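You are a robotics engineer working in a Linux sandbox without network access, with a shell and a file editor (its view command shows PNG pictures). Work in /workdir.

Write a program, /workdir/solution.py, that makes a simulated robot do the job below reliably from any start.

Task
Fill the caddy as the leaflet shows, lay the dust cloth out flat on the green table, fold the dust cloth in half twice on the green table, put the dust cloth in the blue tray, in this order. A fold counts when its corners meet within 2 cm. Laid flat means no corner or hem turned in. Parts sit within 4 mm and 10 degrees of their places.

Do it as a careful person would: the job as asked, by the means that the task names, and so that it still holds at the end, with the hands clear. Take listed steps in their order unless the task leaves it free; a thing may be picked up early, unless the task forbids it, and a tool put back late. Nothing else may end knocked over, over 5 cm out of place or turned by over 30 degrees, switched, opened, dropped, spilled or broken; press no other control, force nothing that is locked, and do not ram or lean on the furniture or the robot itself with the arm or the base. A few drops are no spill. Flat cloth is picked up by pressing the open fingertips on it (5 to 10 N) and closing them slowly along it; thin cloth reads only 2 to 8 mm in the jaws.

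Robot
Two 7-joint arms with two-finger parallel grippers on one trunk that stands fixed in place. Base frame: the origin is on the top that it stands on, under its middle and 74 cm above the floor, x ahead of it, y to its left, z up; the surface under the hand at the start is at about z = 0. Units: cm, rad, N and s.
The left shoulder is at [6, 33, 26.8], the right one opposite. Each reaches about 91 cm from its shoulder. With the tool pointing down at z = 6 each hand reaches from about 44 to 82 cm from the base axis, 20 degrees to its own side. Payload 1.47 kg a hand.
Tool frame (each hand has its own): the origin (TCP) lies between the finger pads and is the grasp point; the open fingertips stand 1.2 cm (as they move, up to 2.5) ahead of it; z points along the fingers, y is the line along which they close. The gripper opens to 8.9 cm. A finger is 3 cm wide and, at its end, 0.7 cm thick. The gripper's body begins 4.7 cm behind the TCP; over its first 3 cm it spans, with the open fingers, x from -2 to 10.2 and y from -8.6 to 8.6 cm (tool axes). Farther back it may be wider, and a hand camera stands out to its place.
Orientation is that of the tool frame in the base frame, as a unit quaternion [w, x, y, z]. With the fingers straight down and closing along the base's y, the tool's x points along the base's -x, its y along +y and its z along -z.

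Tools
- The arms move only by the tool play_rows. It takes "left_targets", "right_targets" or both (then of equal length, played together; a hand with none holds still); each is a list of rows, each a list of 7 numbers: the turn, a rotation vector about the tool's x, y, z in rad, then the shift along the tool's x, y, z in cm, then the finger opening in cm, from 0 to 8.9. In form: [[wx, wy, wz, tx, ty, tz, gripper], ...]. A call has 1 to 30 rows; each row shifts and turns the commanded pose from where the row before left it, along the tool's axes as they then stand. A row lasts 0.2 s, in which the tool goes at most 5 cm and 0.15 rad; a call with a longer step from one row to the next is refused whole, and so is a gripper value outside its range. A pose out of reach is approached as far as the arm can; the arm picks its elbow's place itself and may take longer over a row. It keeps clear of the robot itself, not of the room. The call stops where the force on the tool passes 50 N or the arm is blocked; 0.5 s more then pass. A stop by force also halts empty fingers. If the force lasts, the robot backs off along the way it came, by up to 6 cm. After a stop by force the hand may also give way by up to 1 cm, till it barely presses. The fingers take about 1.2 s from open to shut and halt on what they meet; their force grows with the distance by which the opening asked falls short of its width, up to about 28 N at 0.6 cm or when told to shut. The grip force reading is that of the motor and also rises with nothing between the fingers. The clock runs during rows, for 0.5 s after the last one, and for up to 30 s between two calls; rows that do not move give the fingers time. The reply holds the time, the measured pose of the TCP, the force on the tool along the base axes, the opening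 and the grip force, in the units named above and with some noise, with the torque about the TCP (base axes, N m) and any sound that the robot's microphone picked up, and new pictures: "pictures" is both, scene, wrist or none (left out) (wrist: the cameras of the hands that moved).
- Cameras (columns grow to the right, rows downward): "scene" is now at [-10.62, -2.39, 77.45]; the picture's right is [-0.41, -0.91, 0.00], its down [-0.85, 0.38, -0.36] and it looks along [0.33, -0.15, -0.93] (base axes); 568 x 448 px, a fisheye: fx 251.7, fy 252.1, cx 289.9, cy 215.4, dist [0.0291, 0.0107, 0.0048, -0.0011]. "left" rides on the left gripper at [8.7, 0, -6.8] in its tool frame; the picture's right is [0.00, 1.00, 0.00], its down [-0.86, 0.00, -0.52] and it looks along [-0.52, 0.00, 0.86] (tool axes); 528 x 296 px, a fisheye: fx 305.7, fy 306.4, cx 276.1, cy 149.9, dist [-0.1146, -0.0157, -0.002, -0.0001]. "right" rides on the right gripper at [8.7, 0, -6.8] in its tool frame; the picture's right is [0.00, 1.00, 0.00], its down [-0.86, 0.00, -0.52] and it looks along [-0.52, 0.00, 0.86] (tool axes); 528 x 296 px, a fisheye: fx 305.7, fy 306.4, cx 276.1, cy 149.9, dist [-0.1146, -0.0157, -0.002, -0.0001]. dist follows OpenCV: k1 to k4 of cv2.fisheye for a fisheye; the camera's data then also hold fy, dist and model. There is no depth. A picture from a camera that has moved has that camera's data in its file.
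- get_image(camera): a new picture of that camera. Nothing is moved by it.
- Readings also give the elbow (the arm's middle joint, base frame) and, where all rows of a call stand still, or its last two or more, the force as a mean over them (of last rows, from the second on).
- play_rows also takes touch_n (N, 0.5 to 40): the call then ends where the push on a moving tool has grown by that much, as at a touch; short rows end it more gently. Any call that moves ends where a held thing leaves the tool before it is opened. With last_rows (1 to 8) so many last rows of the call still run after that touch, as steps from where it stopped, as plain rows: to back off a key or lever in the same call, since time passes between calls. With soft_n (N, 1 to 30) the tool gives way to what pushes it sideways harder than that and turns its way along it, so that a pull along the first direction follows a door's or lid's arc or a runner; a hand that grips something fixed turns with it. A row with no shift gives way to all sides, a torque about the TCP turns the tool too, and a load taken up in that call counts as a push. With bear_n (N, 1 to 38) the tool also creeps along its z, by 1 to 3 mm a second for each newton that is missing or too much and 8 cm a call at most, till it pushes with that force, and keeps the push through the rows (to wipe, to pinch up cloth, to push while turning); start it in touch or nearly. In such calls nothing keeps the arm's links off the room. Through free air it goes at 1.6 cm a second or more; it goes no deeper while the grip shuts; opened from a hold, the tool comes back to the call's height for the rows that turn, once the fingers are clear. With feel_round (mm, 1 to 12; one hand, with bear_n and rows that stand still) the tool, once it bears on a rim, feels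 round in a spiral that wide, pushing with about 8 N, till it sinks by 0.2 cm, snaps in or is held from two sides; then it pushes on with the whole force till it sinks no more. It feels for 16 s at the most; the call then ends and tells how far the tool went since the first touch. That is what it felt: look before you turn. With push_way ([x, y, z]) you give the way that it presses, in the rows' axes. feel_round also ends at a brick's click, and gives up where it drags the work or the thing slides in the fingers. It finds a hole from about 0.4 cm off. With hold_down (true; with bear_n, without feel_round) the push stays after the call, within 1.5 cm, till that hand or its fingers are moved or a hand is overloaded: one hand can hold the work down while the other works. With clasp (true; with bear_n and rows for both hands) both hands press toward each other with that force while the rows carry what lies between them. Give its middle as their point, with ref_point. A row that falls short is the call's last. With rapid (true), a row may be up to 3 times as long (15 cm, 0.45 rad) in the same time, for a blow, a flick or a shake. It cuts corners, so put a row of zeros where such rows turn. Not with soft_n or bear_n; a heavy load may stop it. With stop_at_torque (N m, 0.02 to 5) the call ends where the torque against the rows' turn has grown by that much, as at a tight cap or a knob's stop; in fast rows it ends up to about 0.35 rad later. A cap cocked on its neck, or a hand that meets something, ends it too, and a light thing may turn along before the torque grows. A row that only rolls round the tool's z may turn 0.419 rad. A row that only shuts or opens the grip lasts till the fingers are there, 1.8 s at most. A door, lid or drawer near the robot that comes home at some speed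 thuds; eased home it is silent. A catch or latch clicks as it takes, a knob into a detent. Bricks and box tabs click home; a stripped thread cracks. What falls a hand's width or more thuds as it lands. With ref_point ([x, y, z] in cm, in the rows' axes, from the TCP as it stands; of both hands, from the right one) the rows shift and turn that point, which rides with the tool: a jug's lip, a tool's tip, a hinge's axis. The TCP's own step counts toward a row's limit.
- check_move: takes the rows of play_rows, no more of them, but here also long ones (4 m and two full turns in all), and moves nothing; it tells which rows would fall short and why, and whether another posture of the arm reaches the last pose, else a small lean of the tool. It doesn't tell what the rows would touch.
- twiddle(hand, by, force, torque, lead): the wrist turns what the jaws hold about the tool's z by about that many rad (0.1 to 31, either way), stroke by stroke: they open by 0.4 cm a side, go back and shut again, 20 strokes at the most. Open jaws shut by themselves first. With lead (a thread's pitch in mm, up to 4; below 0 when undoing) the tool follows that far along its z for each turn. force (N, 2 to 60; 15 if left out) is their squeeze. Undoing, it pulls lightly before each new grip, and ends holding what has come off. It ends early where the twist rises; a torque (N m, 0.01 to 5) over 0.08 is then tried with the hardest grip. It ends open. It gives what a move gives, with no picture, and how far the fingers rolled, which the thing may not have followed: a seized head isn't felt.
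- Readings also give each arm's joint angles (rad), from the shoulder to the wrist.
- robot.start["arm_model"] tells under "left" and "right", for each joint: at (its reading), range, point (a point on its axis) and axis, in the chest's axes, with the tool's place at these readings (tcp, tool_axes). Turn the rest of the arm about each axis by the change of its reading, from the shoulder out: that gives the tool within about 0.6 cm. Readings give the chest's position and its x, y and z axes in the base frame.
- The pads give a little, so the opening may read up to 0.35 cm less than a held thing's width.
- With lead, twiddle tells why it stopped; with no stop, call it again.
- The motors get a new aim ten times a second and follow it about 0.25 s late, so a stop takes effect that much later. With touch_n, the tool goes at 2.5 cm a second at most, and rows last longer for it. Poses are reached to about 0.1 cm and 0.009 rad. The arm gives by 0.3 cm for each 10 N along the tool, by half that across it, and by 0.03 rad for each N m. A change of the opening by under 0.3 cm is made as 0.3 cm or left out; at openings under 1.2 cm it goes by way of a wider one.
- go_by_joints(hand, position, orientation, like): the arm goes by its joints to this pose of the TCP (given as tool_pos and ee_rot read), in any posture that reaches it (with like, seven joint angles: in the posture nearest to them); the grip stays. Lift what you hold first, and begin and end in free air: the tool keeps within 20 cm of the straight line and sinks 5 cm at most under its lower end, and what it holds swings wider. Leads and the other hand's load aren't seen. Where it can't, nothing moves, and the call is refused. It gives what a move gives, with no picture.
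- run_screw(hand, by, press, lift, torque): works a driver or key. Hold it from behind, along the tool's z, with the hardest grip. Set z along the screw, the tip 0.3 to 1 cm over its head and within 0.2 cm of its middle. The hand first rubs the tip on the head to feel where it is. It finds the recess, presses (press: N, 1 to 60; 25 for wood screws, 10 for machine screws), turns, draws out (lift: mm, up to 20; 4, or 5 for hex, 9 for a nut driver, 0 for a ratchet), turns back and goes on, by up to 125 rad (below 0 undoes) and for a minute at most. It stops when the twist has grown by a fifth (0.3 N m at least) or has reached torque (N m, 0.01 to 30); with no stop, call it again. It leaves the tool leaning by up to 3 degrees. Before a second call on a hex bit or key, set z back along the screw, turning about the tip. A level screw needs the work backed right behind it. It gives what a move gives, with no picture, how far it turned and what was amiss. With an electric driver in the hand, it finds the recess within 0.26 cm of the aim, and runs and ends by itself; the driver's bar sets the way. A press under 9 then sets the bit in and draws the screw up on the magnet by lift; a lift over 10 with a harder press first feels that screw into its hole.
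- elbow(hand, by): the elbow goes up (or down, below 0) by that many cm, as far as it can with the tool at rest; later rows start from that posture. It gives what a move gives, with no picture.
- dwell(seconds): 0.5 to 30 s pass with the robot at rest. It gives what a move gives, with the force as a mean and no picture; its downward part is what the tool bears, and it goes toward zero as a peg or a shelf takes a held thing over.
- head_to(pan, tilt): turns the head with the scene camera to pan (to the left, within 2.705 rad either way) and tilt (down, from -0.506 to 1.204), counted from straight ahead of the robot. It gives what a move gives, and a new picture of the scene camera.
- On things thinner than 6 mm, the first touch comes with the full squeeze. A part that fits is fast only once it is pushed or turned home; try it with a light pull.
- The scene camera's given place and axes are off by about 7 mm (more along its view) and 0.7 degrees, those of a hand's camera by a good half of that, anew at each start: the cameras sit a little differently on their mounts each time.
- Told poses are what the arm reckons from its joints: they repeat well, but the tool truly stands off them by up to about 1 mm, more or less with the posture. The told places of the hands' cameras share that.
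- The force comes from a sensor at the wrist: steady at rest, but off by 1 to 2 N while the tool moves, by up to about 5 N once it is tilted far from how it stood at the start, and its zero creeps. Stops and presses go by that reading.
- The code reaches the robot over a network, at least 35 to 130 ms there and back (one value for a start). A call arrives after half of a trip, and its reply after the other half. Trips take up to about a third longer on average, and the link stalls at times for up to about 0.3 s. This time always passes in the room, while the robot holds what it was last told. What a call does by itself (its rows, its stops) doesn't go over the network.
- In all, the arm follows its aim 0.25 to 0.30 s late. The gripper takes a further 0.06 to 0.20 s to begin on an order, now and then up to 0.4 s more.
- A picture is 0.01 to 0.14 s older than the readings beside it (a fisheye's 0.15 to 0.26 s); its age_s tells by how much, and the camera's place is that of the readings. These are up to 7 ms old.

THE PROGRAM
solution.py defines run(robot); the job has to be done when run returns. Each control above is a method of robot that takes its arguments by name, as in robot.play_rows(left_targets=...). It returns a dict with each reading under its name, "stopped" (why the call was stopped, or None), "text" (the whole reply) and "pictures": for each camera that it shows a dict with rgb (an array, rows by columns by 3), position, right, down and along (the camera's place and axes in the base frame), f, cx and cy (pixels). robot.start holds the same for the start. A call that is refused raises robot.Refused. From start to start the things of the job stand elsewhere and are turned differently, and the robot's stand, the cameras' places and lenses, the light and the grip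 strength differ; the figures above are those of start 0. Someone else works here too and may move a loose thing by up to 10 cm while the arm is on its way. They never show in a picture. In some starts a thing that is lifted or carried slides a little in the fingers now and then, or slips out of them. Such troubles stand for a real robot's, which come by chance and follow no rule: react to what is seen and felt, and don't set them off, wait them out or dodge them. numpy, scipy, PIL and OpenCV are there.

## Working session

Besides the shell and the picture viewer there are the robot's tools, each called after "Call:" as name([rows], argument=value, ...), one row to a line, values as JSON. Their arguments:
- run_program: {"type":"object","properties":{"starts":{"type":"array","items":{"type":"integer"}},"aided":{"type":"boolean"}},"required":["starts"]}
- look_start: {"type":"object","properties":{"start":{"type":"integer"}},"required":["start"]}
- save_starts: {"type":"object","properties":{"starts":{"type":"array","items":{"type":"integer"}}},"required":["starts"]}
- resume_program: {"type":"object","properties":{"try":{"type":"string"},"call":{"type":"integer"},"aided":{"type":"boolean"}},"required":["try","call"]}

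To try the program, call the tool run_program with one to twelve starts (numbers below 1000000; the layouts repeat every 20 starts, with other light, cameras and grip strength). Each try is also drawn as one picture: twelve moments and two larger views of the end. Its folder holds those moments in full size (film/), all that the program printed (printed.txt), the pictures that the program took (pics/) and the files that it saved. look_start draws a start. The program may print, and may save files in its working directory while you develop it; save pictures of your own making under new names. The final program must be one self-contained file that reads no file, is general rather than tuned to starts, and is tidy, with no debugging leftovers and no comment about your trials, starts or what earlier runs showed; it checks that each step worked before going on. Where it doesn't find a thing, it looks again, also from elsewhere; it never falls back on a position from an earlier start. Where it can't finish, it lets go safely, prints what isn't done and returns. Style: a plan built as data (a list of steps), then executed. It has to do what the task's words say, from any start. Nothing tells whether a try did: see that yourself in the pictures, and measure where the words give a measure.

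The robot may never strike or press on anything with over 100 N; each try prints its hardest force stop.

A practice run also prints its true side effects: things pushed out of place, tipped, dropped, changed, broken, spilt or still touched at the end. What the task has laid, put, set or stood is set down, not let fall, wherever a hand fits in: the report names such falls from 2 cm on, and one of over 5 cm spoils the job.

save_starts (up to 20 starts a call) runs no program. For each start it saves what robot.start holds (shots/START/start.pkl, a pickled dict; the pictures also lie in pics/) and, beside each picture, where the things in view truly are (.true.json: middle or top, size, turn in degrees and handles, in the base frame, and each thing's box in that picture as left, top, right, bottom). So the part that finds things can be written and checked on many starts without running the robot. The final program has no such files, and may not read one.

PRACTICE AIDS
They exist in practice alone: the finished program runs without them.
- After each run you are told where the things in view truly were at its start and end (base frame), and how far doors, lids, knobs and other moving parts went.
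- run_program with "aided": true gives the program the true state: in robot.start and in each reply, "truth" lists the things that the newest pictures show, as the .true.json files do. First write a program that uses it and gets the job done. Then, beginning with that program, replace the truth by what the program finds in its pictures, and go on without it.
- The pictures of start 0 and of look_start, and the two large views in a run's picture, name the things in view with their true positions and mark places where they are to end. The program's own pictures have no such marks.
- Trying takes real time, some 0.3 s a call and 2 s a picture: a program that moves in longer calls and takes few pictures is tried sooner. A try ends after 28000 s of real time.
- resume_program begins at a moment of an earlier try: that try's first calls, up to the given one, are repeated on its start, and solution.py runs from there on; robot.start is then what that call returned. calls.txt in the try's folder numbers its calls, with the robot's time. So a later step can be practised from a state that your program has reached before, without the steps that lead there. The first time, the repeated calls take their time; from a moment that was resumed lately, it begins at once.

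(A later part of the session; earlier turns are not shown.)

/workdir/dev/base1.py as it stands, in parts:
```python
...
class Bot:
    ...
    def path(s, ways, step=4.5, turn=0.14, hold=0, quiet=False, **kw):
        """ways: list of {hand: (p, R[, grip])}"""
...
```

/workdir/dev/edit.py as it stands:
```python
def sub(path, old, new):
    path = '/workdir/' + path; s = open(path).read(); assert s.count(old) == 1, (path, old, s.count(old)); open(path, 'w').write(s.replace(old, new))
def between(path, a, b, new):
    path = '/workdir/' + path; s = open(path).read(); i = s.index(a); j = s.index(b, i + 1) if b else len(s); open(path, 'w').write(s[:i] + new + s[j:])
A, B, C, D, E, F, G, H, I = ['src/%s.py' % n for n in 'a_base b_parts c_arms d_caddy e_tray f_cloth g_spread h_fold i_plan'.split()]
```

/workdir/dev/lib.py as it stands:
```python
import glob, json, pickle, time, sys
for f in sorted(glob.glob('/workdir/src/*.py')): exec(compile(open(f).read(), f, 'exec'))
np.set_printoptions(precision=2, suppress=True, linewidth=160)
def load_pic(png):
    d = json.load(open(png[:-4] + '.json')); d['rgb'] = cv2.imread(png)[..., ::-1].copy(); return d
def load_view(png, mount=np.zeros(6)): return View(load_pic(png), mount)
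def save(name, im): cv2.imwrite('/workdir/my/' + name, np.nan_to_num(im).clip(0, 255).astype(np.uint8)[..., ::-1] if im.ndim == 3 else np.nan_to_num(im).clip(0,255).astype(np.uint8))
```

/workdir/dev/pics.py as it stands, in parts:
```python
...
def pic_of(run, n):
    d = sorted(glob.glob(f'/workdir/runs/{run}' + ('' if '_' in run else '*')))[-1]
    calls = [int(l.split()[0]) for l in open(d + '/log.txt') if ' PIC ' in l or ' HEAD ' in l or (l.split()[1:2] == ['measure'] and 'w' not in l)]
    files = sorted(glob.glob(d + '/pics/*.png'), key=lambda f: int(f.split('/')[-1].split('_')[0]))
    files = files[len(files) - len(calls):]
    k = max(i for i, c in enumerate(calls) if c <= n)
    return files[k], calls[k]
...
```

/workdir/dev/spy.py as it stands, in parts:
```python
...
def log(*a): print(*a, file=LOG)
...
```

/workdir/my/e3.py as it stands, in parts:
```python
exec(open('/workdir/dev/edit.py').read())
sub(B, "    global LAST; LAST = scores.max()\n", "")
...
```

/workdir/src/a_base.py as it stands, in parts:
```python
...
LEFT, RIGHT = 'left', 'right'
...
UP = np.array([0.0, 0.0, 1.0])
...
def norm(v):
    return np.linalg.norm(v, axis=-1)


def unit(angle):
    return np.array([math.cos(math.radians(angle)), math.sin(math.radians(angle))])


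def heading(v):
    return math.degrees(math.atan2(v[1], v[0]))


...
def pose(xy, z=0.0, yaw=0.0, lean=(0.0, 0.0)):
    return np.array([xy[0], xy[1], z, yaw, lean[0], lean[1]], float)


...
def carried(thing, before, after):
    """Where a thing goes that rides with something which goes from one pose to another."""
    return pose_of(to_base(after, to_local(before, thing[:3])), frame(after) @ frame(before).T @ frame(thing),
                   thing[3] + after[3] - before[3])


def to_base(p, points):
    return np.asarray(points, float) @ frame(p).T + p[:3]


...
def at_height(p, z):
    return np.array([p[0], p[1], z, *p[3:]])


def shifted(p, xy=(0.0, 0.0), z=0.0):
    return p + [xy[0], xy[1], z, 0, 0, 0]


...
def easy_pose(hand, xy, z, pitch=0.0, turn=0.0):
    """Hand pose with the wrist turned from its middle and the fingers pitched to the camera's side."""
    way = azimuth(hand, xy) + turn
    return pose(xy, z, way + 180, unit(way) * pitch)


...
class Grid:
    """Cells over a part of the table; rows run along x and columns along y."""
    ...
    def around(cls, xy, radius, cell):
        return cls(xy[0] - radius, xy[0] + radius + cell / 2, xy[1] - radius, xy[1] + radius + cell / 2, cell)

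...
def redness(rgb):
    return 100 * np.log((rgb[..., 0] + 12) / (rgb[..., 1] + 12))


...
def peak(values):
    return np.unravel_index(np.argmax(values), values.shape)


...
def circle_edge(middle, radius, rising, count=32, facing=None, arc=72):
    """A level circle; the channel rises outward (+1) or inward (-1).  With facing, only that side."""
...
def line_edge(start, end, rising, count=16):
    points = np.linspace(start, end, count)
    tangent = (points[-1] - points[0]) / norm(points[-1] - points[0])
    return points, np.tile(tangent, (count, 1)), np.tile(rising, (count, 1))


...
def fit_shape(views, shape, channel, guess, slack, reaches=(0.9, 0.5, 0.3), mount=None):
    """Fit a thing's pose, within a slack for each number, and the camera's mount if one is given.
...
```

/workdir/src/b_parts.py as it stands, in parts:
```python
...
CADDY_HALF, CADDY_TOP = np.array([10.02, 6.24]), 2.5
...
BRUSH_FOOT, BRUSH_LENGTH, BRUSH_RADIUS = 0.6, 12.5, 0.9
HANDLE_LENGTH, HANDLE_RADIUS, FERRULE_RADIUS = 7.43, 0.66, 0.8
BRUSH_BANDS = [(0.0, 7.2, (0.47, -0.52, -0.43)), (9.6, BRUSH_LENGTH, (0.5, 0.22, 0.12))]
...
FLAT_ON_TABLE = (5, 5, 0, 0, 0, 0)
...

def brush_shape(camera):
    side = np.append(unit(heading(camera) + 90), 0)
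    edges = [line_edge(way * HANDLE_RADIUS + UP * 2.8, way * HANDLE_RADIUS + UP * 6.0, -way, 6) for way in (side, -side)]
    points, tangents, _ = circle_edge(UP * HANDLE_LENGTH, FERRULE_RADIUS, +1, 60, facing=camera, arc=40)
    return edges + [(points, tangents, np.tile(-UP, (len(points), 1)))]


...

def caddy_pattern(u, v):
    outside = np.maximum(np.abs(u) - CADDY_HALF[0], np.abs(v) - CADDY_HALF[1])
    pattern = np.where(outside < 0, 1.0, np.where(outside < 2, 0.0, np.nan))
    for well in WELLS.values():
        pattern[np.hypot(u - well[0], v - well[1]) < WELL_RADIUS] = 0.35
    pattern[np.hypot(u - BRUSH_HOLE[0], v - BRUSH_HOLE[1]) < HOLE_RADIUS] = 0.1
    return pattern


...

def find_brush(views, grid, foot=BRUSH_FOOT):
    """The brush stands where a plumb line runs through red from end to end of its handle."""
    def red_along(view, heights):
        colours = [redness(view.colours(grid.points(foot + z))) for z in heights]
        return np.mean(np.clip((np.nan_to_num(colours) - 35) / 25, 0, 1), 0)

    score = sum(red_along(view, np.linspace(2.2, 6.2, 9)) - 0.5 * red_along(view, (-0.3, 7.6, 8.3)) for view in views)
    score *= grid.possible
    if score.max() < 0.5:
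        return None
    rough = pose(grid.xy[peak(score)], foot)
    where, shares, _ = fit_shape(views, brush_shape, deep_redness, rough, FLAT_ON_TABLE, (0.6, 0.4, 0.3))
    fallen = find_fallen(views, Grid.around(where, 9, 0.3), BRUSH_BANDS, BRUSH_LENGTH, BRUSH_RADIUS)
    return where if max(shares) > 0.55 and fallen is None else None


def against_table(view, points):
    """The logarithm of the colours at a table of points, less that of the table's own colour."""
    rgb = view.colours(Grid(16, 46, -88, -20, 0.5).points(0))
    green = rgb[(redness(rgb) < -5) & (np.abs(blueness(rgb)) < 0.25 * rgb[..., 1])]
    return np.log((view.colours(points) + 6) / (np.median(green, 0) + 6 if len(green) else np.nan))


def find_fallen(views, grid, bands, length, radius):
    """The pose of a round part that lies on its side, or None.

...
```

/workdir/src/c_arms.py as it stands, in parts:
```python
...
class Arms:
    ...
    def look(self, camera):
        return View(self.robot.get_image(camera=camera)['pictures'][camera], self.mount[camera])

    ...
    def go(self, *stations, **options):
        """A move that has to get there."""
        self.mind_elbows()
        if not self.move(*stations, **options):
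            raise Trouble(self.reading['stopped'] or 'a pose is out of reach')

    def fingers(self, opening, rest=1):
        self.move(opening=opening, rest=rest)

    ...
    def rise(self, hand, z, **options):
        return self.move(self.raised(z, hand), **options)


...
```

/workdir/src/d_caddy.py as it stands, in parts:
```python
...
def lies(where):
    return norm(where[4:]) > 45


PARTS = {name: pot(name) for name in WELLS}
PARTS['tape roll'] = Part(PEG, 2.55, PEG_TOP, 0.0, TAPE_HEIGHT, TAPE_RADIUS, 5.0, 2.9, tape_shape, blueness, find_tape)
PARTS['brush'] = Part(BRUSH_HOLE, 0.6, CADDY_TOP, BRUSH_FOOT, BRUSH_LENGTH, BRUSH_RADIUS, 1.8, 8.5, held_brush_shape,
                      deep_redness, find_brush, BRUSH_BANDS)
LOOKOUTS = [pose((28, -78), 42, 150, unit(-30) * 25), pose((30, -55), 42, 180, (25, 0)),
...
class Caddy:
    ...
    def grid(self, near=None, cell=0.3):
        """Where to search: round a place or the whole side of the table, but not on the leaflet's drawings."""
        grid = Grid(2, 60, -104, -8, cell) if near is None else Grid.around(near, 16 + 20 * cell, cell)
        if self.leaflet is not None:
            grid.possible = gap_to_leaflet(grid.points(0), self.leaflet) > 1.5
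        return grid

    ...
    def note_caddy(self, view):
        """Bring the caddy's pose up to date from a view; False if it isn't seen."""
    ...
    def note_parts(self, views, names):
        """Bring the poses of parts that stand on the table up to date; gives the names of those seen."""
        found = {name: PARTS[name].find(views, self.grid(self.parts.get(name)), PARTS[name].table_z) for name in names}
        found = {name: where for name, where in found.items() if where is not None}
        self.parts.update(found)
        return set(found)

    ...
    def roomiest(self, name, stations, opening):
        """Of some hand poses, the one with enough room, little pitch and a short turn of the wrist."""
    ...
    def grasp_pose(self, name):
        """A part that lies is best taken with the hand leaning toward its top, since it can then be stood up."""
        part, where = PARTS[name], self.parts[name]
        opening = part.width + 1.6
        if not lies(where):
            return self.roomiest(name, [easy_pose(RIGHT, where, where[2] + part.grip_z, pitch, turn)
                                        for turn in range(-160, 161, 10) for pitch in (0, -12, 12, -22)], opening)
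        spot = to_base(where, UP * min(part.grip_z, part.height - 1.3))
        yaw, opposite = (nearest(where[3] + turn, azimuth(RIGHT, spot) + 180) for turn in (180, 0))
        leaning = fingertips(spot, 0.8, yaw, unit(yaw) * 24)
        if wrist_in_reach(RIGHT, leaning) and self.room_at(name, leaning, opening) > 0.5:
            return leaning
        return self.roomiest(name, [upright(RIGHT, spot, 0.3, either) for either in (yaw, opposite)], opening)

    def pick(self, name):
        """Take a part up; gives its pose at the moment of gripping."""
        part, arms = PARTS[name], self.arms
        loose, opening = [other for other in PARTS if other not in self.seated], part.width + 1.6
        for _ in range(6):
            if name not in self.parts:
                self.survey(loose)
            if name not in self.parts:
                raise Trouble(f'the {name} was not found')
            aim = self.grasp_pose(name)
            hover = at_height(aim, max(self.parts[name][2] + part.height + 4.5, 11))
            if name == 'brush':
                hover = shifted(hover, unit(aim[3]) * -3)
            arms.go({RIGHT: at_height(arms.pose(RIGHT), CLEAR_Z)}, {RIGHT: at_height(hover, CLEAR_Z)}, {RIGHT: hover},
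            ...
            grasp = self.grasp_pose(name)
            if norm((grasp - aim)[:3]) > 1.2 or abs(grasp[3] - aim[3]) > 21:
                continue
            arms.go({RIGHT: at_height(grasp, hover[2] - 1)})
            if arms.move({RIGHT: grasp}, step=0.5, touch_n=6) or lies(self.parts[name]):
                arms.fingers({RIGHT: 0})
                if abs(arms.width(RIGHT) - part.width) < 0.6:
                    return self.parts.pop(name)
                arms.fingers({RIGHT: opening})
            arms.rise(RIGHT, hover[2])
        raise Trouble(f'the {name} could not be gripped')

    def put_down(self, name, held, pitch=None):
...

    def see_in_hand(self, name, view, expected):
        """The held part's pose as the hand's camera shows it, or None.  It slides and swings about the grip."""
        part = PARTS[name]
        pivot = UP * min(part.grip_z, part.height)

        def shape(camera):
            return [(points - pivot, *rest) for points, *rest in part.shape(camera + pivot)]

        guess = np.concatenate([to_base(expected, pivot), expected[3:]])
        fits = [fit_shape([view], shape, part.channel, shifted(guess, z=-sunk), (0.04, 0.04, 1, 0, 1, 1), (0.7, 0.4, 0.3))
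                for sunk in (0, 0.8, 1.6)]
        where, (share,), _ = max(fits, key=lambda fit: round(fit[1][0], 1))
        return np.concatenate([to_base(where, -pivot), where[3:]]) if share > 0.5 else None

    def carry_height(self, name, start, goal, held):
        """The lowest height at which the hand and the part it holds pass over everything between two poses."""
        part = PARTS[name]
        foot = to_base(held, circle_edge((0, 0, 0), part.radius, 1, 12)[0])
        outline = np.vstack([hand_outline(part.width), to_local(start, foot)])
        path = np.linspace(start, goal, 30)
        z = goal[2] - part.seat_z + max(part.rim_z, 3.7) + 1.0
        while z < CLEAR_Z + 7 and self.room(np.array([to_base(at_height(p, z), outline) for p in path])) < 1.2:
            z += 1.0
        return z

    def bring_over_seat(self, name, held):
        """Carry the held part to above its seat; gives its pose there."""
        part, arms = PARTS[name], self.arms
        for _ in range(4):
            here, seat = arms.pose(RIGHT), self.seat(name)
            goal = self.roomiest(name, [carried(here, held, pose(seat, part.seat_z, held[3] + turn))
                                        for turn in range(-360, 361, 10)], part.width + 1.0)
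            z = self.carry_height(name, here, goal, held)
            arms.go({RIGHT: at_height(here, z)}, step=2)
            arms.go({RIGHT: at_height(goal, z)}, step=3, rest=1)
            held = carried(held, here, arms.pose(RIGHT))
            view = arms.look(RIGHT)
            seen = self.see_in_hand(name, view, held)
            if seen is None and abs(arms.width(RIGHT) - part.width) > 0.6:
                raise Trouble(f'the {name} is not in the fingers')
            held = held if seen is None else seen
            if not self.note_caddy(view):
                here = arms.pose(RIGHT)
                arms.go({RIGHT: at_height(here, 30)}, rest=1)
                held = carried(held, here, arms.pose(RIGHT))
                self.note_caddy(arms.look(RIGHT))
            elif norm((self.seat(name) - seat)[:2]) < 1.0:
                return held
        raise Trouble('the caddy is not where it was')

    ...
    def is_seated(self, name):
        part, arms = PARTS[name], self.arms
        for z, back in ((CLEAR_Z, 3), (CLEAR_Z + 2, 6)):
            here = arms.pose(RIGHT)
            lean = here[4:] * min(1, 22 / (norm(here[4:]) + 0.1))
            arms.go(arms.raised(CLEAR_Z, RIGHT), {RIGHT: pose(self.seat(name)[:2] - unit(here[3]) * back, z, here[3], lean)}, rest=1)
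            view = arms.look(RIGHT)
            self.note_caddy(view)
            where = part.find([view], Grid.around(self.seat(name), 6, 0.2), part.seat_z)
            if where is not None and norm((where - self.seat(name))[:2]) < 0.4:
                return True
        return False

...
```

View /workdir/my/a.png

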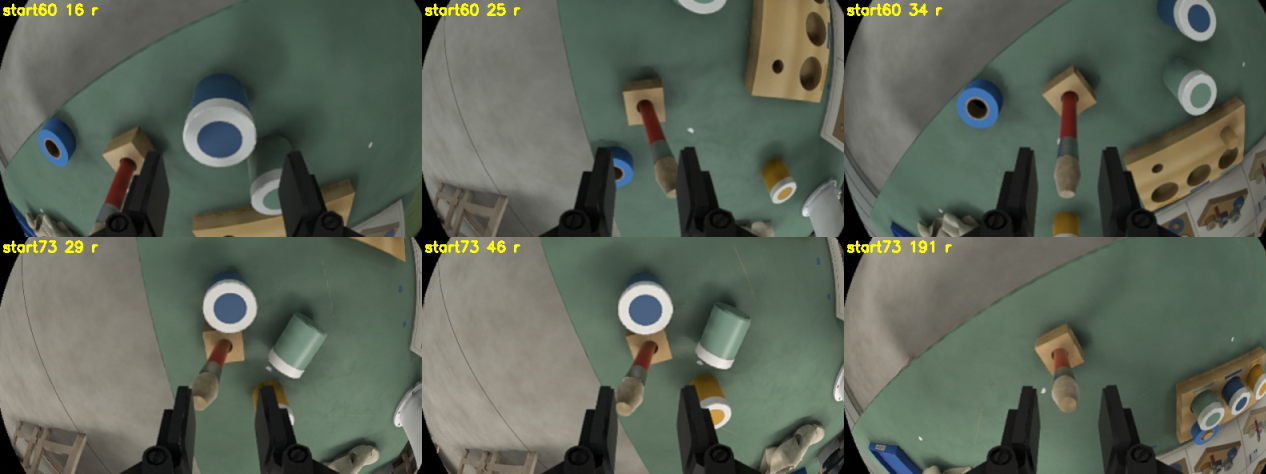

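```bash
cd /workdir && cat > my/b2.py <<'EOF'
exec(open('/workdir/dev/lib.py').read())
sys.path.insert(0, '/workdir/dev'); from pics import pic_of
import re
def mk(entry):
    def shape(camera):
        side = np.append(unit(heading(camera) + 90), 0)
        edges = [line_edge(way * HANDLE_RADIUS + UP * 2.8, way * HANDLE_RADIUS + UP * 6.0, -way, 6) for way in (side, -side)]
        for z, radius, way in ((HANDLE_LENGTH, FERRULE_RADIUS, -UP), (entry, HANDLE_RADIUS, UP)):
            points, tangents, _ = circle_edge(UP * z, radius, +1, 60, facing=camera, arc=40)
            edges.append((points, tangents, np.tile(way, (len(points), 1))))
        return edges
    return shape
def fb(views, grid, entry, foot=BRUSH_FOOT):
    def red_along(view, heights):
        colours = [redness(view.colours(grid.points(foot + z))) for z in heights]
        return np.mean(np.clip((np.nan_to_num(colours) - 35) / 25, 0, 1), 0)
    score = sum(red_along(view, np.linspace(2.2, 6.2, 9)) - 0.5 * red_along(view, (-0.3, 7.6, 8.3)) for view in views)
    if score.max() < 0.35: return round(score.max(), 2)
    mid = pose(grid.xy[peak(score)], foot + 4.5)
    fits = []
    for lean in [(0, 0)] + [unit(a) * 7 for a in range(0, 360, 60)]:
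        m = pose(mid, mid[2], 0, lean); g = np.concatenate([to_base(m, UP * -4.5), m[3:]]); g[2] = foot
        where, shares, _ = fit_shape(views, mk(entry), deep_redness, g, (5, 5, 0, 0, 4, 4), (0.8, 0.5, 0.3))
        fits.append((round(np.mean(shares), 2), where))
    s, where = max(fits, key=lambda f: f[0])
    return round(float(score.max()), 2), [float(f[0]) for f in fits], to_base(where, UP * 6.25).round(1)[:2], where[4:].round(1)
cases = [('lean', '056_start60', [(25,), (34,), (115,), (122,), (28, 30), (111, 113)]), ('lean', '056_start73', [(29,), (46,), (60,), (191,), (32, 35)])]
for d in sorted(glob.glob('/workdir/runs/053_*')):
    L = [l.split() for l in open(d + '/log.txt')]
    n = [int(l[0]) for l in L if len(l) > 2 and l[1].endswith('pick>look')]
    cases.append(('plumb', d.split('/')[-1], [(n[-1],), (4, 6)]))
cases += [('lie', '056_start62', [(72, 74), (142,)]), ('lie', '056_start67', [(127,)]), ('lie', '056_start69', [(38, 40), (179,)])]
for tag, run, ns in cases:
    for n in ns:
        views = [load_view(pic_of(run, k)[0]) for k in n]
        print(tag, run, n, *fb(views, Grid(25, 60, -100, -25, 0.3), float(sys.argv[1])))
EOF
python3 my/b2.py 1.9
```

```text
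lean 056_start60 (25,) 1.0 [0.82, 0.3, 0.3, 0.3, 0.35, 0.65, 1.0] [ 44.9 -62.4] [ 11.  -13.8]
lean 056_start60 (34,) 0.9 [0.65, 0.66, 0.32, 0.32, 0.66, 0.32, 0.65] [ 45.4 -62.7] [ 8.  -8.7]
lean 056_start60 (115,) 0.44 [0.55, 0.53, 0.58, 0.6, 0.57, 0.52, 0.52] [ 46.9 -63.9] [-0.9 -0.7]
lean 056_start60 (122,) 0.47 [0.55, 0.28, 0.58, 0.92, 0.6, 0.57, 0.25] [ 46.7 -63.8] [-8.6  4.8]
lean 056_start60 (28, 30) 0.94 [0.43, 0.5, 0.16, 0.25, 0.28, 0.42, 0.5] [ 45.  -62.5] [ 11.  -11.2]
lean 056_start60 (111, 113) 1.76 [0.59, 0.4, 0.6, 0.75, 0.71, 0.61, 0.42] [ 46.8 -63.7] [-8.5 10.5]
lean 056_start73 (29,) 0.79 [0.89, 0.42, 0.71, 0.97, 0.97, 0.82, 0.72] [ 46.7 -53.6] [-9.6  7.1]
lean 056_start73 (46,) 0.87 [0.95, 0.29, 0.34, 0.92, 0.97, 0.58, 0.55] [ 46.7 -53.6] [-9.9  7.4]
lean 056_start73 (60,) 0.78 [0.89, 0.35, 0.74, 0.89, 0.97, 0.95, 0.47] [ 46.7 -53.6] [-10.1   7.4]
lean 056_start73 (191,) 0.6 [0.66, 0.42, 0.71, 0.92, 0.58, 0.55, 0.55] [ 46.7 -53.9] [-8.7  9.5]
lean 056_start73 (32, 35) 1.78 [0.51, 0.35, 0.62, 0.78, 0.76, 0.59, 0.4] [ 46.4 -53.9] [-12.1  10.3]
plumb 053_start21 (104,) 1.0 [0.98, 0.98, 0.98, 0.9, 0.98, 0.75, 0.98] [ 45.9 -63.1] [ 1.8 -1.6]
plumb 053_start21 (4, 6) 1.71 [0.68, 0.66, 0.57, 0.64, 0.68, 0.67, 0.64] [ 46.1 -63.2] [-1.2 -1.2]
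plumb 053_start24 (82,) 1.0 [0.95, 0.95, 0.95, 0.63, 0.97, 0.95, 0.95] [ 46.2 -62.5] [ 2.2 -1.3]
plumb 053_start24 (4, 6) 1.37 [0.43, 0.53, 0.41, 0.54, 0.43, 0.43, 0.51] [ 46.4 -62.3] [-7.4 -0.6]
plumb 053_start25 (77,) 0.99 [1.0, 1.0, 1.0, 1.0, 1.0, 1.0, 1.0] [ 46.1 -53. ] [-0.4 -0.8]
plumb 053_start25 (4, 6) 1.16 [0.62, 0.62, 0.61, 0.64, 0.64, 0.62, 0.61] [ 45.9 -53.1] [-0.7  1.4]
plumb 053_start26 (81,) 1.0 [0.97, 0.97, 0.95, 0.61, 0.97, 0.97, 0.97] [ 41.4 -58.1] [ 1.5 -1.1]
plumb 053_start26 (4, 6) 0.96 [0.51, 0.53, 0.36, 0.38, 0.51, 0.32, 0.51] [ 41.4 -58.3] [ 1.9 -1.4]
plumb 053_start28 (79,) 1.0 [0.95, 0.95, 0.95, 0.98, 0.61, 0.95, 0.95] [ 46.3 -52.7] [ 3.1 -0.5]
plumb 053_start28 (4, 6) 1.36 [0.59, 0.58, 0.57, 0.61, 0.62, 0.5, 0.58] [ 46.7 -52.2] [-6.3 -3. ]
plumb 053_start36 (78,) 1.0 [0.97, 1.0, 0.62, 0.63, 0.97, 0.5, 0.5] [ 46. -53.] [ 0.  -1.6]
plumb 053_start36 (4, 6) 1.28 [0.63, 0.58, 0.56, 0.62, 0.63, 0.64, 0.59] [ 46.4 -53.2] [ 2.  -0.1]
lie 056_start62 (72, 74) 1.62 [0.29, 0.31, 0.31, 0.29, 0.3, 0.42, 0.24] [ 36.2 -62.1] [ 4.8 -5.9]
lie 056_start62 (142,) 1.0 [0.71, 0.61, 0.65, 0.71, 0.71, 0.71, 0.65] [ 34.9 -55.5] [ 5. -0.]
lie 056_start67 (127,) 1.0 [0.68, 0.55, 0.55, 0.74, 0.76, 0.76, 0.63] [ 42.3 -38.2] [-2.2 -1.9]
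lie 056_start69 (38, 40) 1.5 [0.39, 0.49, 0.42, 0.37, 0.26, 0.33, 0.25] [ 30.7 -84.5] [1.6 4.7]
lie 056_start69 (179,) 1.0 [0.68, 0.57, 0.68, 0.53, 0.5, 0.42, 0.68] [ 44.6 -75.6] [ 2.8 -0.7]
```

```bash
cd /workdir && cp -r src my/src_backup5 && python3 - <<'EOF'
exec(open('/workdir/dev/edit.py').read())
between(B, 'def brush_shape(camera):', 'def caddy_pattern', '''def brush_shape(camera, hidden=1.9):
    """The red handle, up from where it comes out of its hole."""
    side = np.append(unit(heading(camera) + 90), 0)
    edges = [line_edge(way * HANDLE_RADIUS + UP * 2.8, way * HANDLE_RADIUS + UP * 6.0, -way, 6) for way in (side, -side)]
    for z, radius, rising in ((HANDLE_LENGTH, FERRULE_RADIUS, -UP), (hidden, HANDLE_RADIUS, UP)):
        points, tangents, _ = circle_edge(UP * z, radius, +1, 60, facing=camera, arc=40)
        edges.append((points, tangents, np.tile(rising, (len(points), 1))))
    return edges


def held_brush_shape(camera):
    return brush_shape(camera, 0.0)


''')
between(B, 'def find_brush(', 'def against_table', '''def find_brush(views, grid, foot=BRUSH_FOOT):
    """The brush stands where a plumb line runs through red from end to end of its handle; it may lean in its hole."""
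    def red_along(view, heights):
        colours = [redness(view.colours(grid.points(foot + z))) for z in heights]
        return np.mean(np.clip((np.nan_to_num(colours) - 35) / 25, 0, 1), 0)

    def fit(lean, slack):
        guess = pose(middle + np.radians(lean) * 4.5, foot, 0, lean)
        where, shares, _ = fit_shape(views, brush_shape, deep_redness, guess, (5, 5, 0, 0, slack, slack), (0.7, 0.4, 0.3))
        return max(shares), np.mean(shares) - 0.04 * slack, where

    score = sum(red_along(view, np.linspace(2.2, 6.2, 9)) - 0.5 * red_along(view, (-0.3, 7.6, 8.3)) for view in views)
    score *= grid.possible
    if score.max() < 0.35:
        return None
    middle = grid.xy[peak(score)]
    fits = [fit((0, 0), 0)]
    if fits[0][0] < 0.8:
        fits += [fit(unit(way) * 11, 4) for way in range(0, 360, 45)]
    share, _, where = max(fits, key=lambda f: f[1])
    fallen = find_fallen(views, Grid.around(where, 9, 0.3), BRUSH_BANDS, BRUSH_LENGTH, BRUSH_RADIUS)
    return where if share > 0.45 and fallen is None else None


''')
sub(D, '''            return self.roomiest(name, [easy_pose(RIGHT, where, where[2] + part.grip_z, pitch, turn)
                                        for turn in range(-160, 161, 10) for pitch in (0, -12, 12, -22)], opening)
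''', '''            plumb = [easy_pose(RIGHT, where, where[2] + part.grip_z, pitch, turn)
                     for turn in range(-160, 161, 10) for pitch in (0, -12, 12, -22)]
            return self.roomiest(name, [carried(p, pose(where, where[2]), where) for p in plumb], opening)
''')
sub(D, '''        """Bring the poses of parts that stand on the table up to date; gives the names of those seen."""
''', '''        """Bring the poses of parts that stand on the table up to date; gives the names of those seen."""
        names = [name for name in names if name not in self.parts or not lies(self.parts[name])]
''')
sub(D, '''            if where is not None and norm((where - self.seat(name))[:2]) < 0.4:''', '''            if where is not None and norm((to_base(where, UP * part.height / 2) - self.seat(name)[:3])[:2]) < 0.4:''')
sub(D, '''        part, arms = PARTS[name], self.arms
        for _ in range(4):
            here, seat = arms.pose(RIGHT), self.seat(name)
''', '''        part, arms, just_seen = PARTS[name], self.arms, False
        for _ in range(4):
            here, seat = arms.pose(RIGHT), self.seat(name)
''')
sub(D, '''            if not self.note_caddy(view):
                here = arms.pose(RIGHT)
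                arms.go({RIGHT: at_height(here, 30)}, rest=1)
                held = carried(held, here, arms.pose(RIGHT))
                self.note_caddy(arms.look(RIGHT))
''', '''            if not self.note_caddy(view) and not just_seen:
                here = arms.pose(RIGHT)
                arms.go({RIGHT: at_height(here, 24)}, {RIGHT: pose(here, 30, here[3])}, rest=1)
                held = carried(held, here, arms.pose(RIGHT))
                just_seen = self.note_caddy(arms.look(RIGHT))
''')
sub(D, '''                arms.fingers({RIGHT: opening})
            arms.rise(RIGHT, hover[2])
''', '''                arms.fingers({RIGHT: opening})
            arms.rise(RIGHT, hover[2])
            del self.parts[name]
''')
EOF
cat > my/b3.py <<'EOF'
exec(open('/workdir/dev/lib.py').read())
sys.path.insert(0, '/workdir/dev'); from pics import pic_of
cases = [('lean', '056_start60', [(25,), (34,), (115,), (122,), (28, 30), (111, 113)]), ('lean', '056_start73', [(29,), (46,), (60,), (191,), (32, 35)])]
for d in sorted(glob.glob('/workdir/runs/053_*')):
    L = [l.split() for l in open(d + '/log.txt')]
    n = [int(l[0]) for l in L if len(l) > 2 and l[1].endswith('pick>look')]
    cases.append(('plumb', d.split('/')[-1], [(n[-1],), (4, 6)]))
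    n = [int(l[0]) for l in L if len(l) > 2 and l[1].endswith('is_seated>look')]
    cases.append(('seated', d.split('/')[-1], [(n[-1],)]))
cases += [('lie', '056_start62', [(72, 74), (142,)]), ('lie', '056_start67', [(127,)]), ('lie', '056_start69', [(38, 40), (179,)]), ('free', '056_start67', [(160,162), (164,)])]
for tag, run, ns in cases:
    for n in ns:
        views = [load_view(pic_of(run, k)[0]) for k in n]; t = time.time()
        w = find_brush(views, Grid(19, 60, -100, -25, 0.3))
        print(tag, run, n, None if w is None else (to_base(w, UP * 6.25)[:2].round(1), w[4:].round(1)), round(time.time() - t, 1))
EOF
python3 my/b3.py
```

```text
lean 056_start60 (25,) (array([ 44.9, -62.4]), array([ 10.8, -13.7])) 0.3
lean 056_start60 (34,) (array([ 45. , -62.4]), array([ 13.6, -12.8])) 0.3
lean 056_start60 (115,) (array([ 46.9, -64. ]), array([0., 0.])) 0.3
lean 056_start60 (122,) (array([ 46.6, -63.8]), array([-8.6,  4.8])) 0.3
lean 056_start60 (28, 30) (array([ 45.1, -62.5]), array([ 10.1, -11. ])) 0.5
lean 056_start60 (111, 113) (array([ 46.7, -63.8]), array([-10.8,   8. ])) 0.5
lean 056_start73 (29,) (array([ 46.7, -53.6]), array([-9.7,  7.2])) 0.4
lean 056_start73 (46,) (array([ 46.7, -53.6]), array([-10.1,   7.5])) 0.4
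lean 056_start73 (60,) (array([ 46.7, -53.6]), array([-10.3,   7.4])) 0.4
lean 056_start73 (191,) (array([ 46.7, -53.9]), array([-8.7,  9.4])) 0.4
lean 056_start73 (32, 35) (array([ 46.4, -53.9]), array([-12.6,   9.8])) 0.5
plumb 053_start21 (104,) (array([ 45.9, -63.1]), array([ 1.9, -1.3])) 0.3
plumb 053_start21 (4, 6) (array([ 46. , -63.2]), array([0., 0.])) 0.2
seated 053_start21 (118,) (array([ 27.3, -83.6]), array([ 0.6, -2.7])) 0.3
plumb 053_start24 (82,) (array([ 46.2, -62.5]), array([ 2.6, -0.7])) 0.3
plumb 053_start24 (4, 6) (array([ 46.4, -62.2]), array([0., 0.])) 0.2
seated 053_start24 (96,) (array([ 37.8, -73.2]), array([2.4, 0.2])) 0.3
plumb 053_start25 (77,) (array([ 46.1, -53.1]), array([0., 0.])) 0.1
plumb 053_start25 (4, 6) (array([ 45.8, -53. ]), array([0., 0.])) 0.2
seated 053_start25 (92,) (array([ 32.4, -43.2]), array([0., 0.])) 0.1
plumb 053_start26 (81,) (array([ 41.4, -58.1]), array([ 1.5, -1. ])) 0.3
plumb 053_start26 (4, 6) (array([ 41.5, -58.4]), array([0., 0.])) 0.2
seated 053_start26 (95,) (array([ 24.6, -50.1]), array([0., 0.])) 0.1
plumb 053_start28 (79,) (array([ 46.3, -52.7]), array([ 3.1, -0.6])) 0.3
plumb 053_start28 (4, 6) (array([ 46.7, -52. ]), array([0., 0.])) 0.2
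seated 053_start28 (93,) (array([ 29.1, -52. ]), array([2.4, 0. ])) 0.3
plumb 053_start36 (78,) (array([ 46., -53.]), array([0., 0.])) 0.1
plumb 053_start36 (4, 6) (array([ 46.4, -53.2]), array([0., 0.])) 0.2
seated 053_start36 (92,) (array([ 35.1, -37.3]), array([-0.4, -1.8])) 0.3
lie 056_start62 (72, 74) (array([ 36.3, -60.9]), array([  5.4, -23.8])) 0.5
lie 056_start62 (142,) None 0.4
lie 056_start67 (127,) None 0.4
lie 056_start69 (38, 40) None 0.6
lie 056_start69 (179,) None 0.4
free 056_start67 (160, 162) (array([ 25.8, -82.6]), array([3.2, 9.1])) 0.5
free 056_start67 (164,) (array([ 25.8, -84.3]), array([ 3.7, -7. ])) 0.3
```

```bash
cd /workdir && python3 - <<'EOF'
exec(open('/workdir/dev/edit.py').read())
between(B, 'def brush_shape(camera', 'def caddy_pattern', '''def brush_shape(camera, lower_end=None):
    """The red handle: its sides, its upper end and, at a given height, the lower end of what shows of it."""
    def end(z, radius, rising):
        points, tangents, _ = circle_edge(UP * z, radius, +1, 60, facing=camera, arc=40)
        return points, tangents, np.tile(rising, (len(points), 1))

    side = np.append(unit(heading(camera) + 90), 0)
    edges = [line_edge(way * HANDLE_RADIUS + UP * 2.8, way * HANDLE_RADIUS + UP * 6.0, -way, 6) for way in (side, -side)]
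    edges.append(end(HANDLE_LENGTH, FERRULE_RADIUS, -UP))
    return edges if lower_end is None else edges + [end(lower_end, HANDLE_RADIUS, UP)]


''')
between(B, '    def fit(lean, slack):', 'def against_table', '''    def fit(lean, slack, lower_end):
        guess = pose(grid.xy[peak(score)] + np.radians(lean) * 4.5, foot, 0, lean)
        return fit_shape(views, lambda camera: brush_shape(camera, lower_end), deep_redness, guess,
                         (5, 5, 0, 0, slack, slack), (0.7, 0.4, 0.3))[:2]

    score = sum(red_along(view, np.linspace(2.2, 6.2, 9)) - 0.5 * red_along(view, (-0.3, 7.6, 8.3)) for view in views)
    score *= grid.possible
    if score.max() < 0.35:
        return None
    leans = [(0, 0)] + [unit(way) * 11 for way in range(0, 360, 45)]
    where, shares = max((fit(lean, 4, CADDY_TOP - BRUSH_FOOT) for lean in leans), key=lambda f: round(np.mean(f[1]), 1))
    if not 5 < norm(where[4:]) < 21 or max(shares) < 0.7:
        where, shares = fit((0, 0), 0, None)
    fallen = find_fallen(views, Grid.around(where, 10, 0.3), BRUSH_BANDS, BRUSH_LENGTH, BRUSH_RADIUS)
    return where if max(shares) > 0.55 and fallen is None else None


''')
sub(D, '''8.5, held_brush_shape,
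                      deep_redness, find_brush, BRUSH_BANDS)''', '''8.5,
                      lambda camera: brush_shape(camera, 0), deep_redness, find_brush, BRUSH_BANDS)''')
between(D, '    def see_in_hand(', '    def carry_height', '''    def see_in_hand(self, name, view, expected):
        """The held part's pose as the hand's camera shows it, or None.  It slides and swings between the flat pads."""
        part, hand, nowhere = PARTS[name], self.arms.pose(RIGHT), np.zeros(6)
        pivot = UP * min(part.grip_z, part.height)

        def shape(camera):
            return [(points - pivot, *rest) for points, *rest in part.shape(camera + pivot)]

        in_hand = carried(np.concatenate([to_base(expected, pivot), expected[3:]]), hand, nowhere) * (1, 0, 1, 1, 1, 0)
        guesses = [shifted(carried(in_hand + (0, 0, 0, 0, swing, 0), nowhere, hand), z=-sunk)
                   for swing in ((0, -7, 7) if name == 'brush' else (0,)) for sunk in (0, 0.8, 1.6)]
        fits = [fit_shape([view], shape, part.channel, guess, (0.04, 0.04, 1, 0, 1, 1), (0.7, 0.4, 0.3)) for guess in guesses]
        where, (share,), _ = max(fits, key=lambda fit: round(fit[1][0], 1))
        return np.concatenate([to_base(where, -pivot), where[3:]]) if share > 0.5 else None

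''')
EOF
python3 my/b3.py; grep -n "held_brush_shape" src/*.py
```

```text
lean 056_start60 (25,) (array([ 44.9, -62.4]), array([ 10.8, -13.7])) 0.3
lean 056_start60 (34,) (array([ 45. , -62.4]), array([ 13.6, -12.8])) 0.3
lean 056_start60 (115,) (array([ 46.9, -64. ]), array([0., 0.])) 0.3
lean 056_start60 (122,) (array([ 46.6, -63.8]), array([-8.6,  4.8])) 0.3
lean 056_start60 (28, 30) (array([ 45.1, -62.5]), array([ 10.1, -11. ])) 0.6
lean 056_start60 (111, 113) (array([ 46.7, -63.8]), array([-10.8,   8. ])) 0.6
lean 056_start73 (29,) (array([ 46.7, -53.6]), array([-9.7,  7.2])) 0.4
lean 056_start73 (46,) (array([ 46.7, -53.6]), array([-10.1,   7.5])) 0.4
lean 056_start73 (60,) (array([ 46.7, -53.6]), array([-10.3,   7.4])) 0.4
lean 056_start73 (191,) (array([ 46.7, -53.9]), array([-8.7,  9.4])) 0.4
lean 056_start73 (32, 35) (array([ 46.4, -53.9]), array([-12.6,   9.8])) 0.6
plumb 053_start21 (104,) (array([ 45.8, -63.1]), array([0., 0.])) 0.3
plumb 053_start21 (4, 6) (array([ 46. , -63.2]), array([0., 0.])) 0.6
seated 053_start21 (118,) (array([ 27.3, -83.5]), array([0., 0.])) 0.3
plumb 053_start24 (82,) (array([ 46.1, -62.4]), array([0., 0.])) 0.3
plumb 053_start24 (4, 6) None 0.6
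seated 053_start24 (96,) (array([ 37.7, -73.1]), array([0., 0.])) 0.3
plumb 053_start25 (77,) (array([ 46.1, -53. ]), array([0., 0.])) 0.3
plumb 053_start25 (4, 6) (array([ 45.8, -53. ]), array([0., 0.])) 0.6
seated 053_start25 (92,) (array([ 32.4, -43.2]), array([0., 0.])) 0.3
plumb 053_start26 (81,) (array([ 41.4, -58.1]), array([0., 0.])) 0.3
plumb 053_start26 (4, 6) (array([ 41.5, -58.3]), array([0., 0.])) 0.6
seated 053_start26 (95,) (array([ 24.5, -50.1]), array([0., 0.])) 0.3
plumb 053_start28 (79,) (array([ 46.2, -52.6]), array([0., 0.])) 0.3
plumb 053_start28 (4, 6) (array([ 46.7, -52.1]), array([0., 0.])) 0.6
seated 053_start28 (93,) (array([ 29.1, -51.9]), array([0., 0.])) 0.3
plumb 053_start36 (78,) None 0.3
plumb 053_start36 (4, 6) (array([ 46.3, -53.3]), array([0., 0.])) 0.6
seated 053_start36 (92,) (array([ 35.1, -37.2]), array([0., 0.])) 0.3
lie 056_start62 (72, 74) None 0.6
lie 056_start62 (142,) None 0.4
lie 056_start67 (127,) None 0.4
lie 056_start69 (38, 40) None 0.6
lie 056_start69 (179,) None 0.5
free 056_start67 (160, 162) (array([ 25.8, -82.6]), array([3.2, 9.1])) 0.5
free 056_start67 (164,) (array([ 25.8, -84.3]), array([ 3.7, -7. ])) 0.3
```

```bash
cd /workdir && python3 - <<'EOF'
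exec(open('/workdir/dev/edit.py').read())
between(B, '    if not 5 < norm(where[4:]) < 21', 'def against_table', '''    if max(shares) < 0.85 and find_fallen(views, Grid.around(where, 10, 0.3), BRUSH_BANDS, BRUSH_LENGTH, BRUSH_RADIUS) is not None:
        return None
    if not 5 < norm(where[4:]) < 21 or max(shares) < 0.7:
        where, shares = fit((0, 0), 0, None)
    return where if max(shares) > 0.5 else None


''')
EOF
python3 my/b3.py | grep -E "None|lie|free"
```

```text
plumb 053_start36 (78,) None 0.2
lie 056_start62 (72, 74) None 0.6
lie 056_start62 (142,) None 0.4
lie 056_start67 (127,) None 0.4
lie 056_start69 (38, 40) None 0.6
lie 056_start69 (179,) None 0.4
free 056_start67 (160, 162) (array([ 25.8, -82.6]), array([3.2, 9.1])) 0.4
free 056_start67 (164,) (array([ 25.8, -84.3]), array([ 3.7, -7. ])) 0.2
```

```bash
cd /workdir && cat > my/b4.py <<'EOF'
exec(open('/workdir/dev/lib.py').read())
sys.path.insert(0, '/workdir/dev'); from pics import pic_of
v = load_view(pic_of('053_start36', 78)[0])
real = fit_shape
def fit_shape(*a, **k):
    r = real(*a, **k); print(a[3].round(1), r[0].round(1), r[1]); return r
print(find_brush([v], Grid(19, 60, -100, -25, 0.3)))
print(find_brush([v], Grid.around((46, -53), 22, 0.3)))
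EOF
python3 my/b4.py
```

```text
[ 46.  -53.5   0.6   0.    0.    0. ] [ 46.  -53.2   0.6   0.   -0.2  -1.6] [np.float64(0.9736842105263158)]
[ 46.9 -53.5   0.6   0.   11.    0. ] [ 46.6 -52.9   0.6   0.   10.2   3. ] [np.float64(0.21052631578947367)]
[ 46.6 -52.9   0.6   0.    7.8   7.8] [ 46.1 -52.9   0.6   0.    1.2   6.1] [np.float64(0.625)]
[ 46.  -52.6   0.6   0.    0.   11. ] [ 46.  -52.9   0.6   0.    0.6   6.7] [np.float64(0.6052631578947368)]
[ 45.4 -52.9   0.6   0.   -7.8   7.8] [ 45.9 -53.    0.6   0.   -0.8   3.5] [np.float64(0.625)]
[ 45.1 -53.5   0.6   0.  -11.    0. ] [ 45.8 -53.6   0.6   0.   -1.3  -5. ] [np.float64(0.5526315789473685)]
[ 45.4 -54.1   0.6   0.   -7.8  -7.8] [ 45.9 -54.3   0.6   0.   -1.   -9.8] [np.float64(0.5789473684210527)]
[ 46.  -54.4   0.6   0.   -0.  -11. ] [ 45.8 -54.4   0.6   0.   -1.  -11.2] [np.float64(0.5789473684210527)]
[ 46.6 -54.1   0.6   0.    7.8  -7.8] [ 45.9 -54.1   0.6   0.   -0.6  -8.5] [np.float64(0.5263157894736842)]
[ 46.  -53.5   0.6   0.    0.    0. ] [ 45.9 -53.5   0.6   0.    0.    0. ] [np.float64(0.32)]
None
[ 45.9 -53.4   0.6   0.    0.    0. ] [ 46.  -53.2   0.6   0.   -0.2  -1.6] [np.float64(0.9736842105263158)]
[ 46.8 -53.4   0.6   0.   11.    0. ] [ 46.  -53.2   0.6   0.    0.2  -1.6] [np.float64(1.0)]
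[ 46.5 -52.8   0.6   0.    7.8   7.8] [ 46.1 -52.9   0.6   0.    1.3   5.9] [np.float64(0.625)]
[ 45.9 -52.5   0.6   0.    0.   11. ] [ 46.  -52.9   0.6   0.    0.4   6.5] [np.float64(0.6052631578947368)]
[ 45.3 -52.8   0.6   0.   -7.8   7.8] [ 45.9 -53.    0.6   0.   -0.8   3.6] [np.float64(0.625)]
[ 45.  -53.4   0.6   0.  -11.    0. ] [ 45.9 -53.6   0.6   0.   -0.6  -4.4] [np.float64(0.5789473684210527)]
[ 45.3 -54.    0.6   0.   -7.8  -7.8] [ 45.9 -54.3   0.6   0.   -1.   -9.8] [np.float64(0.5789473684210527)]
[ 45.9 -54.3   0.6   0.   -0.  -11. ] [ 45.8 -54.5   0.6   0.   -1.  -11.4] [np.float64(0.5789473684210527)]
[ 46.5 -54.    0.6   0.    7.8  -7.8] [ 45.9 -54.1   0.6   0.   -0.6  -8.4] [np.float64(0.5263157894736842)]
[ 45.9 -53.4   0.6   0.    0.    0. ] [ 46.  -53.    0.6   0.    0.    0. ] [np.float64(0.96)]
[ 45.98 -52.99   0.6    0.     0.     0.  ]
```

```bash
cd /workdir && python3 - <<'EOF'
exec(open('/workdir/dev/edit.py').read())
between(B, '    def fit(lean, slack, lower_end):', 'def against_table', '''    score = sum(red_along(view, np.linspace(2.2, 6.2, 9)) - 0.5 * red_along(view, (-0.3, 7.6, 8.3)) for view in views)
    score *= grid.possible
    if score.max() < 0.35:
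        return None
    leans = [np.zeros(2)] + [unit(way) * 11 for way in range(0, 360, 45)]
    guesses = [pose(grid.xy[peak(score)] + np.radians(lean) * 4.5, foot, 0, lean) for lean in leans]
    fits = [fit_shape(views, lambda camera: brush_shape(camera, CADDY_TOP - BRUSH_FOOT), deep_redness, guess,
                      (5, 5, 0, 0, 4, 4), (0.7, 0.4, 0.3)) for guess in guesses]
    where, shares, _ = max(fits, key=lambda fit: round(np.mean(fit[1]), 1))
    if max(shares) < 0.85 and find_fallen(views, Grid.around(where, 10, 0.3), BRUSH_BANDS, BRUSH_LENGTH, BRUSH_RADIUS) is not None:
        return None
    if not 5 < norm(where[4:]) < 21 or max(shares) < 0.7:
        plumb = pose(to_base(where, UP * HANDLE_LENGTH), foot)
        where, shares, _ = fit_shape(views, brush_shape, deep_redness, plumb, FLAT_ON_TABLE, (0.6, 0.4, 0.3))
    return where if max(shares) > 0.5 else None


''')
EOF
python3 my/b3.py | cut -c1-100
```

```text
lean 056_start60 (25,) (array([ 44.9, -62.4]), array([ 10.8, -13.7])) 0.2
lean 056_start60 (34,) (array([ 45. , -62.4]), array([ 13.6, -12.8])) 0.2
lean 056_start60 (115,) (array([ 46.9, -64. ]), array([0., 0.])) 0.4
lean 056_start60 (122,) (array([ 46.6, -63.8]), array([-8.6,  4.8])) 0.3
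lean 056_start60 (28, 30) (array([ 45.1, -62.5]), array([ 10.1, -11. ])) 0.5
lean 056_start60 (111, 113) (array([ 46.7, -63.8]), array([-10.8,   8. ])) 0.6
lean 056_start73 (29,) (array([ 46.7, -53.6]), array([-9.7,  7.2])) 0.5
lean 056_start73 (46,) (array([ 46.7, -53.6]), array([-10.1,   7.5])) 0.3
lean 056_start73 (60,) (array([ 46.7, -53.6]), array([-10.3,   7.4])) 0.4
lean 056_start73 (191,) (array([ 46.7, -53.9]), array([-8.7,  9.4])) 0.6
lean 056_start73 (32, 35) (array([ 46.4, -53.9]), array([-12.6,   9.8])) 0.5
plumb 053_start21 (104,) (array([ 45.8, -63.1]), array([0., 0.])) 0.2
plumb 053_start21 (4, 6) (array([ 46.1, -63.2]), array([0., 0.])) 0.4
seated 053_start21 (118,) (array([ 27.3, -83.5]), array([0., 0.])) 0.3
plumb 053_start24 (82,) (array([ 46.1, -62.4]), array([0., 0.])) 0.3
plumb 053_start24 (4, 6) (array([ 46.4, -62.2]), array([0., 0.])) 0.6
seated 053_start24 (96,) (array([ 37.7, -73.1]), array([0., 0.])) 0.2
plumb 053_start25 (77,) (array([ 46.1, -53. ]), array([0., 0.])) 0.2
plumb 053_start25 (4, 6) (array([ 45.8, -53. ]), array([0., 0.])) 0.5
seated 053_start25 (92,) (array([ 32.4, -43.2]), array([0., 0.])) 0.2
plumb 053_start26 (81,) (array([ 41.4, -58.1]), array([0., 0.])) 0.2
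plumb 053_start26 (4, 6) (array([ 41.5, -58.3]), array([0., 0.])) 0.4
seated 053_start26 (95,) (array([ 24.5, -50.1]), array([0., 0.])) 0.2
plumb 053_start28 (79,) (array([ 46.2, -52.6]), array([0., 0.])) 0.3
plumb 053_start28 (4, 6) (array([ 46.7, -52.1]), array([0., 0.])) 0.5
seated 053_start28 (93,) (array([ 29.1, -51.9]), array([0., 0.])) 0.2
plumb 053_start36 (78,) (array([ 46., -53.]), array([0., 0.])) 0.2
plumb 053_start36 (4, 6) (array([ 46.4, -53.3]), array([0., 0.])) 0.5
seated 053_start36 (92,) (array([ 35.1, -37.2]), array([0., 0.])) 0.2
lie 056_start62 (72, 74) None 0.5
lie 056_start62 (142,) None 0.4
lie 056_start67 (127,) None 0.4
lie 056_start69 (38, 40) None 0.6
lie 056_start69 (179,) None 0.5
free 056_start67 (160, 162) (array([ 25.8, -82.6]), array([3.2, 9.1])) 0.4
free 056_start67 (164,) (array([ 25.8, -84.3]), array([ 3.7, -7. ])) 0.2
```

```bash
cd /workdir && grep -v PIC runs/056_start73/log.txt | awk '$1>=240 && $1<=275' | sed 's/stow>//; s/place>//' | cut -c1-150; python3 - <<'EOF'
import glob, json
for f in sorted(glob.glob('/workdir/runs/056_start73/pics/*.true.json'))[:3]: print(f)
EOF
```

```text
241 pick t463 r[43.6,-36.5,17.6,140.1,-18.6,15.5] F[-0.3,-0.6,-1.0] w3.45 e[12,-34,56] 
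243 pick t465 r[41.4,-34.5,16.8,140.1,-18.5,15.3] F[-0.3,-0.6,-1.0] w3.45 e[10,-34,56] 
244 pick t471 r[41.4,-34.6,3.2,140.1,-18.2,15.3] F[-0.4,-0.7,-1.0] w3.45 e[18,-35,54] 
245 pick>fingers t473 r[41.5,-34.6,3.2,140.1,-18.2,15.3] F[-0.2,-0.7,-1.0] w2.05 e[18,-35,54] 
246 bring_over_seat t475 r[41.4,-34.6,16.5,140.1,-18.2,15.3] F[-0.5,-0.8,-1.5] w2.05 e[11,-34,56] 
247 bring_over_seat t480 r[22.4,-78.3,16.4,39.8,-49.1,-40.9] F[-1.1,-1.6,-1.2] w2.05 e[16,-40,54] 
249 bring_over_seat t482 r[22.5,-78.2,30.0,39.8,-49.1,-40.9] F[-1.0,-1.6,-1.4] w2.05 e[10,-37,56] 
251 bring_over_seat t485 r[22.4,-78.2,14.6,39.8,-49.1,-40.9] F[-1.0,-1.7,-1.5] w2.05 e[17,-41,53] 
252 bring_over_seat t486 r[22.7,-78.2,14.6,41.2,-51.8,-41.9] F[-1.1,-1.9,-1.4] w2.05 e[18,-41,53] 
254 bring_over_seat t488 r[22.5,-78.2,30.0,41.0,-51.8,-41.8] F[-1.4,-1.7,-1.6] w2.05 e[11,-37,56] 
256 bring_over_seat t491 r[22.5,-78.2,14.4,41.0,-51.8,-41.8] F[-1.3,-2.0,-1.2] w2.05 e[19,-41,53] 
257 bring_over_seat t494 r[21.3,-77.5,14.5,80.9,-12.5,-65.4] F[-1.0,-1.3,-0.2] w2.05 e[8,-37,56] 
259 bring_over_seat t496 r[21.3,-77.5,30.0,80.9,-12.7,-65.4] F[-1.1,-1.3,-0.5] w2.05 e[-2,-30,55] 
261 bring_over_seat t499 r[21.3,-77.5,14.2,81.1,-12.4,-65.5] F[-0.9,-1.3,-0.4] w2.0 e[9,-37,56] 
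262 bring_over_seat t500 r[21.2,-77.5,14.2,80.9,-12.6,-64.9] F[-1.0,-1.3,-0.4] w2.0 e[9,-37,56] 
264 bring_over_seat t502 r[21.1,-77.6,30.0,80.9,-12.6,-64.9] F[-1.3,-1.3,-0.5] w2.0 e[-2,-30,55] 
266 fingers t504 r[21.1,-77.6,30.0,80.9,-12.6,-64.9] F[-1.2,-1.2,-0.4] w2.0 e[-2,-30,55] 
267 put_down t509 r[42.0,-74.1,11.3,81.1,-10.2,-64.9] F[-1.2,-1.3,-0.3] w2.0 e[23,-36,51] 
268 put_down t511 r[42.1,-74.0,10.0,81.1,-10.2,-65.2] F[-1.0,-1.3,0.6] w2.0 e[24,-36,50]  the force on the tool changed by as much 
269 put_down>fingers t513 r[42.0,-74.0,10.0,81.0,-10.3,-65.2] F[-1.1,-1.2,-0.1] w3.36 e[24,-36,50] 
270 put_down t516 r[42.0,-74.0,20.0,81.5,0.3,-0.0] F[-0.5,-0.8,-0.6] w3.36 e[17,-40,53] 
271 pick>survey>rise t518 r[42.0,-73.9,40.0,81.4,0.3,-0.2] F[-0.1,-0.4,-0.7] w3.36 e[17,-41,53] 
272 pick>survey t521 r[28.0,-78.1,42.0,150.0,21.6,-12.3] F[-0.4,-0.1,0.2] w3.36 e[2,-34,56] 
274 pick>survey t523 r[29.9,-55.0,41.9,180.2,24.8,0.1] F[-0.4,-0.1,0.1] w3.36 e[-10,-27,51] 
```

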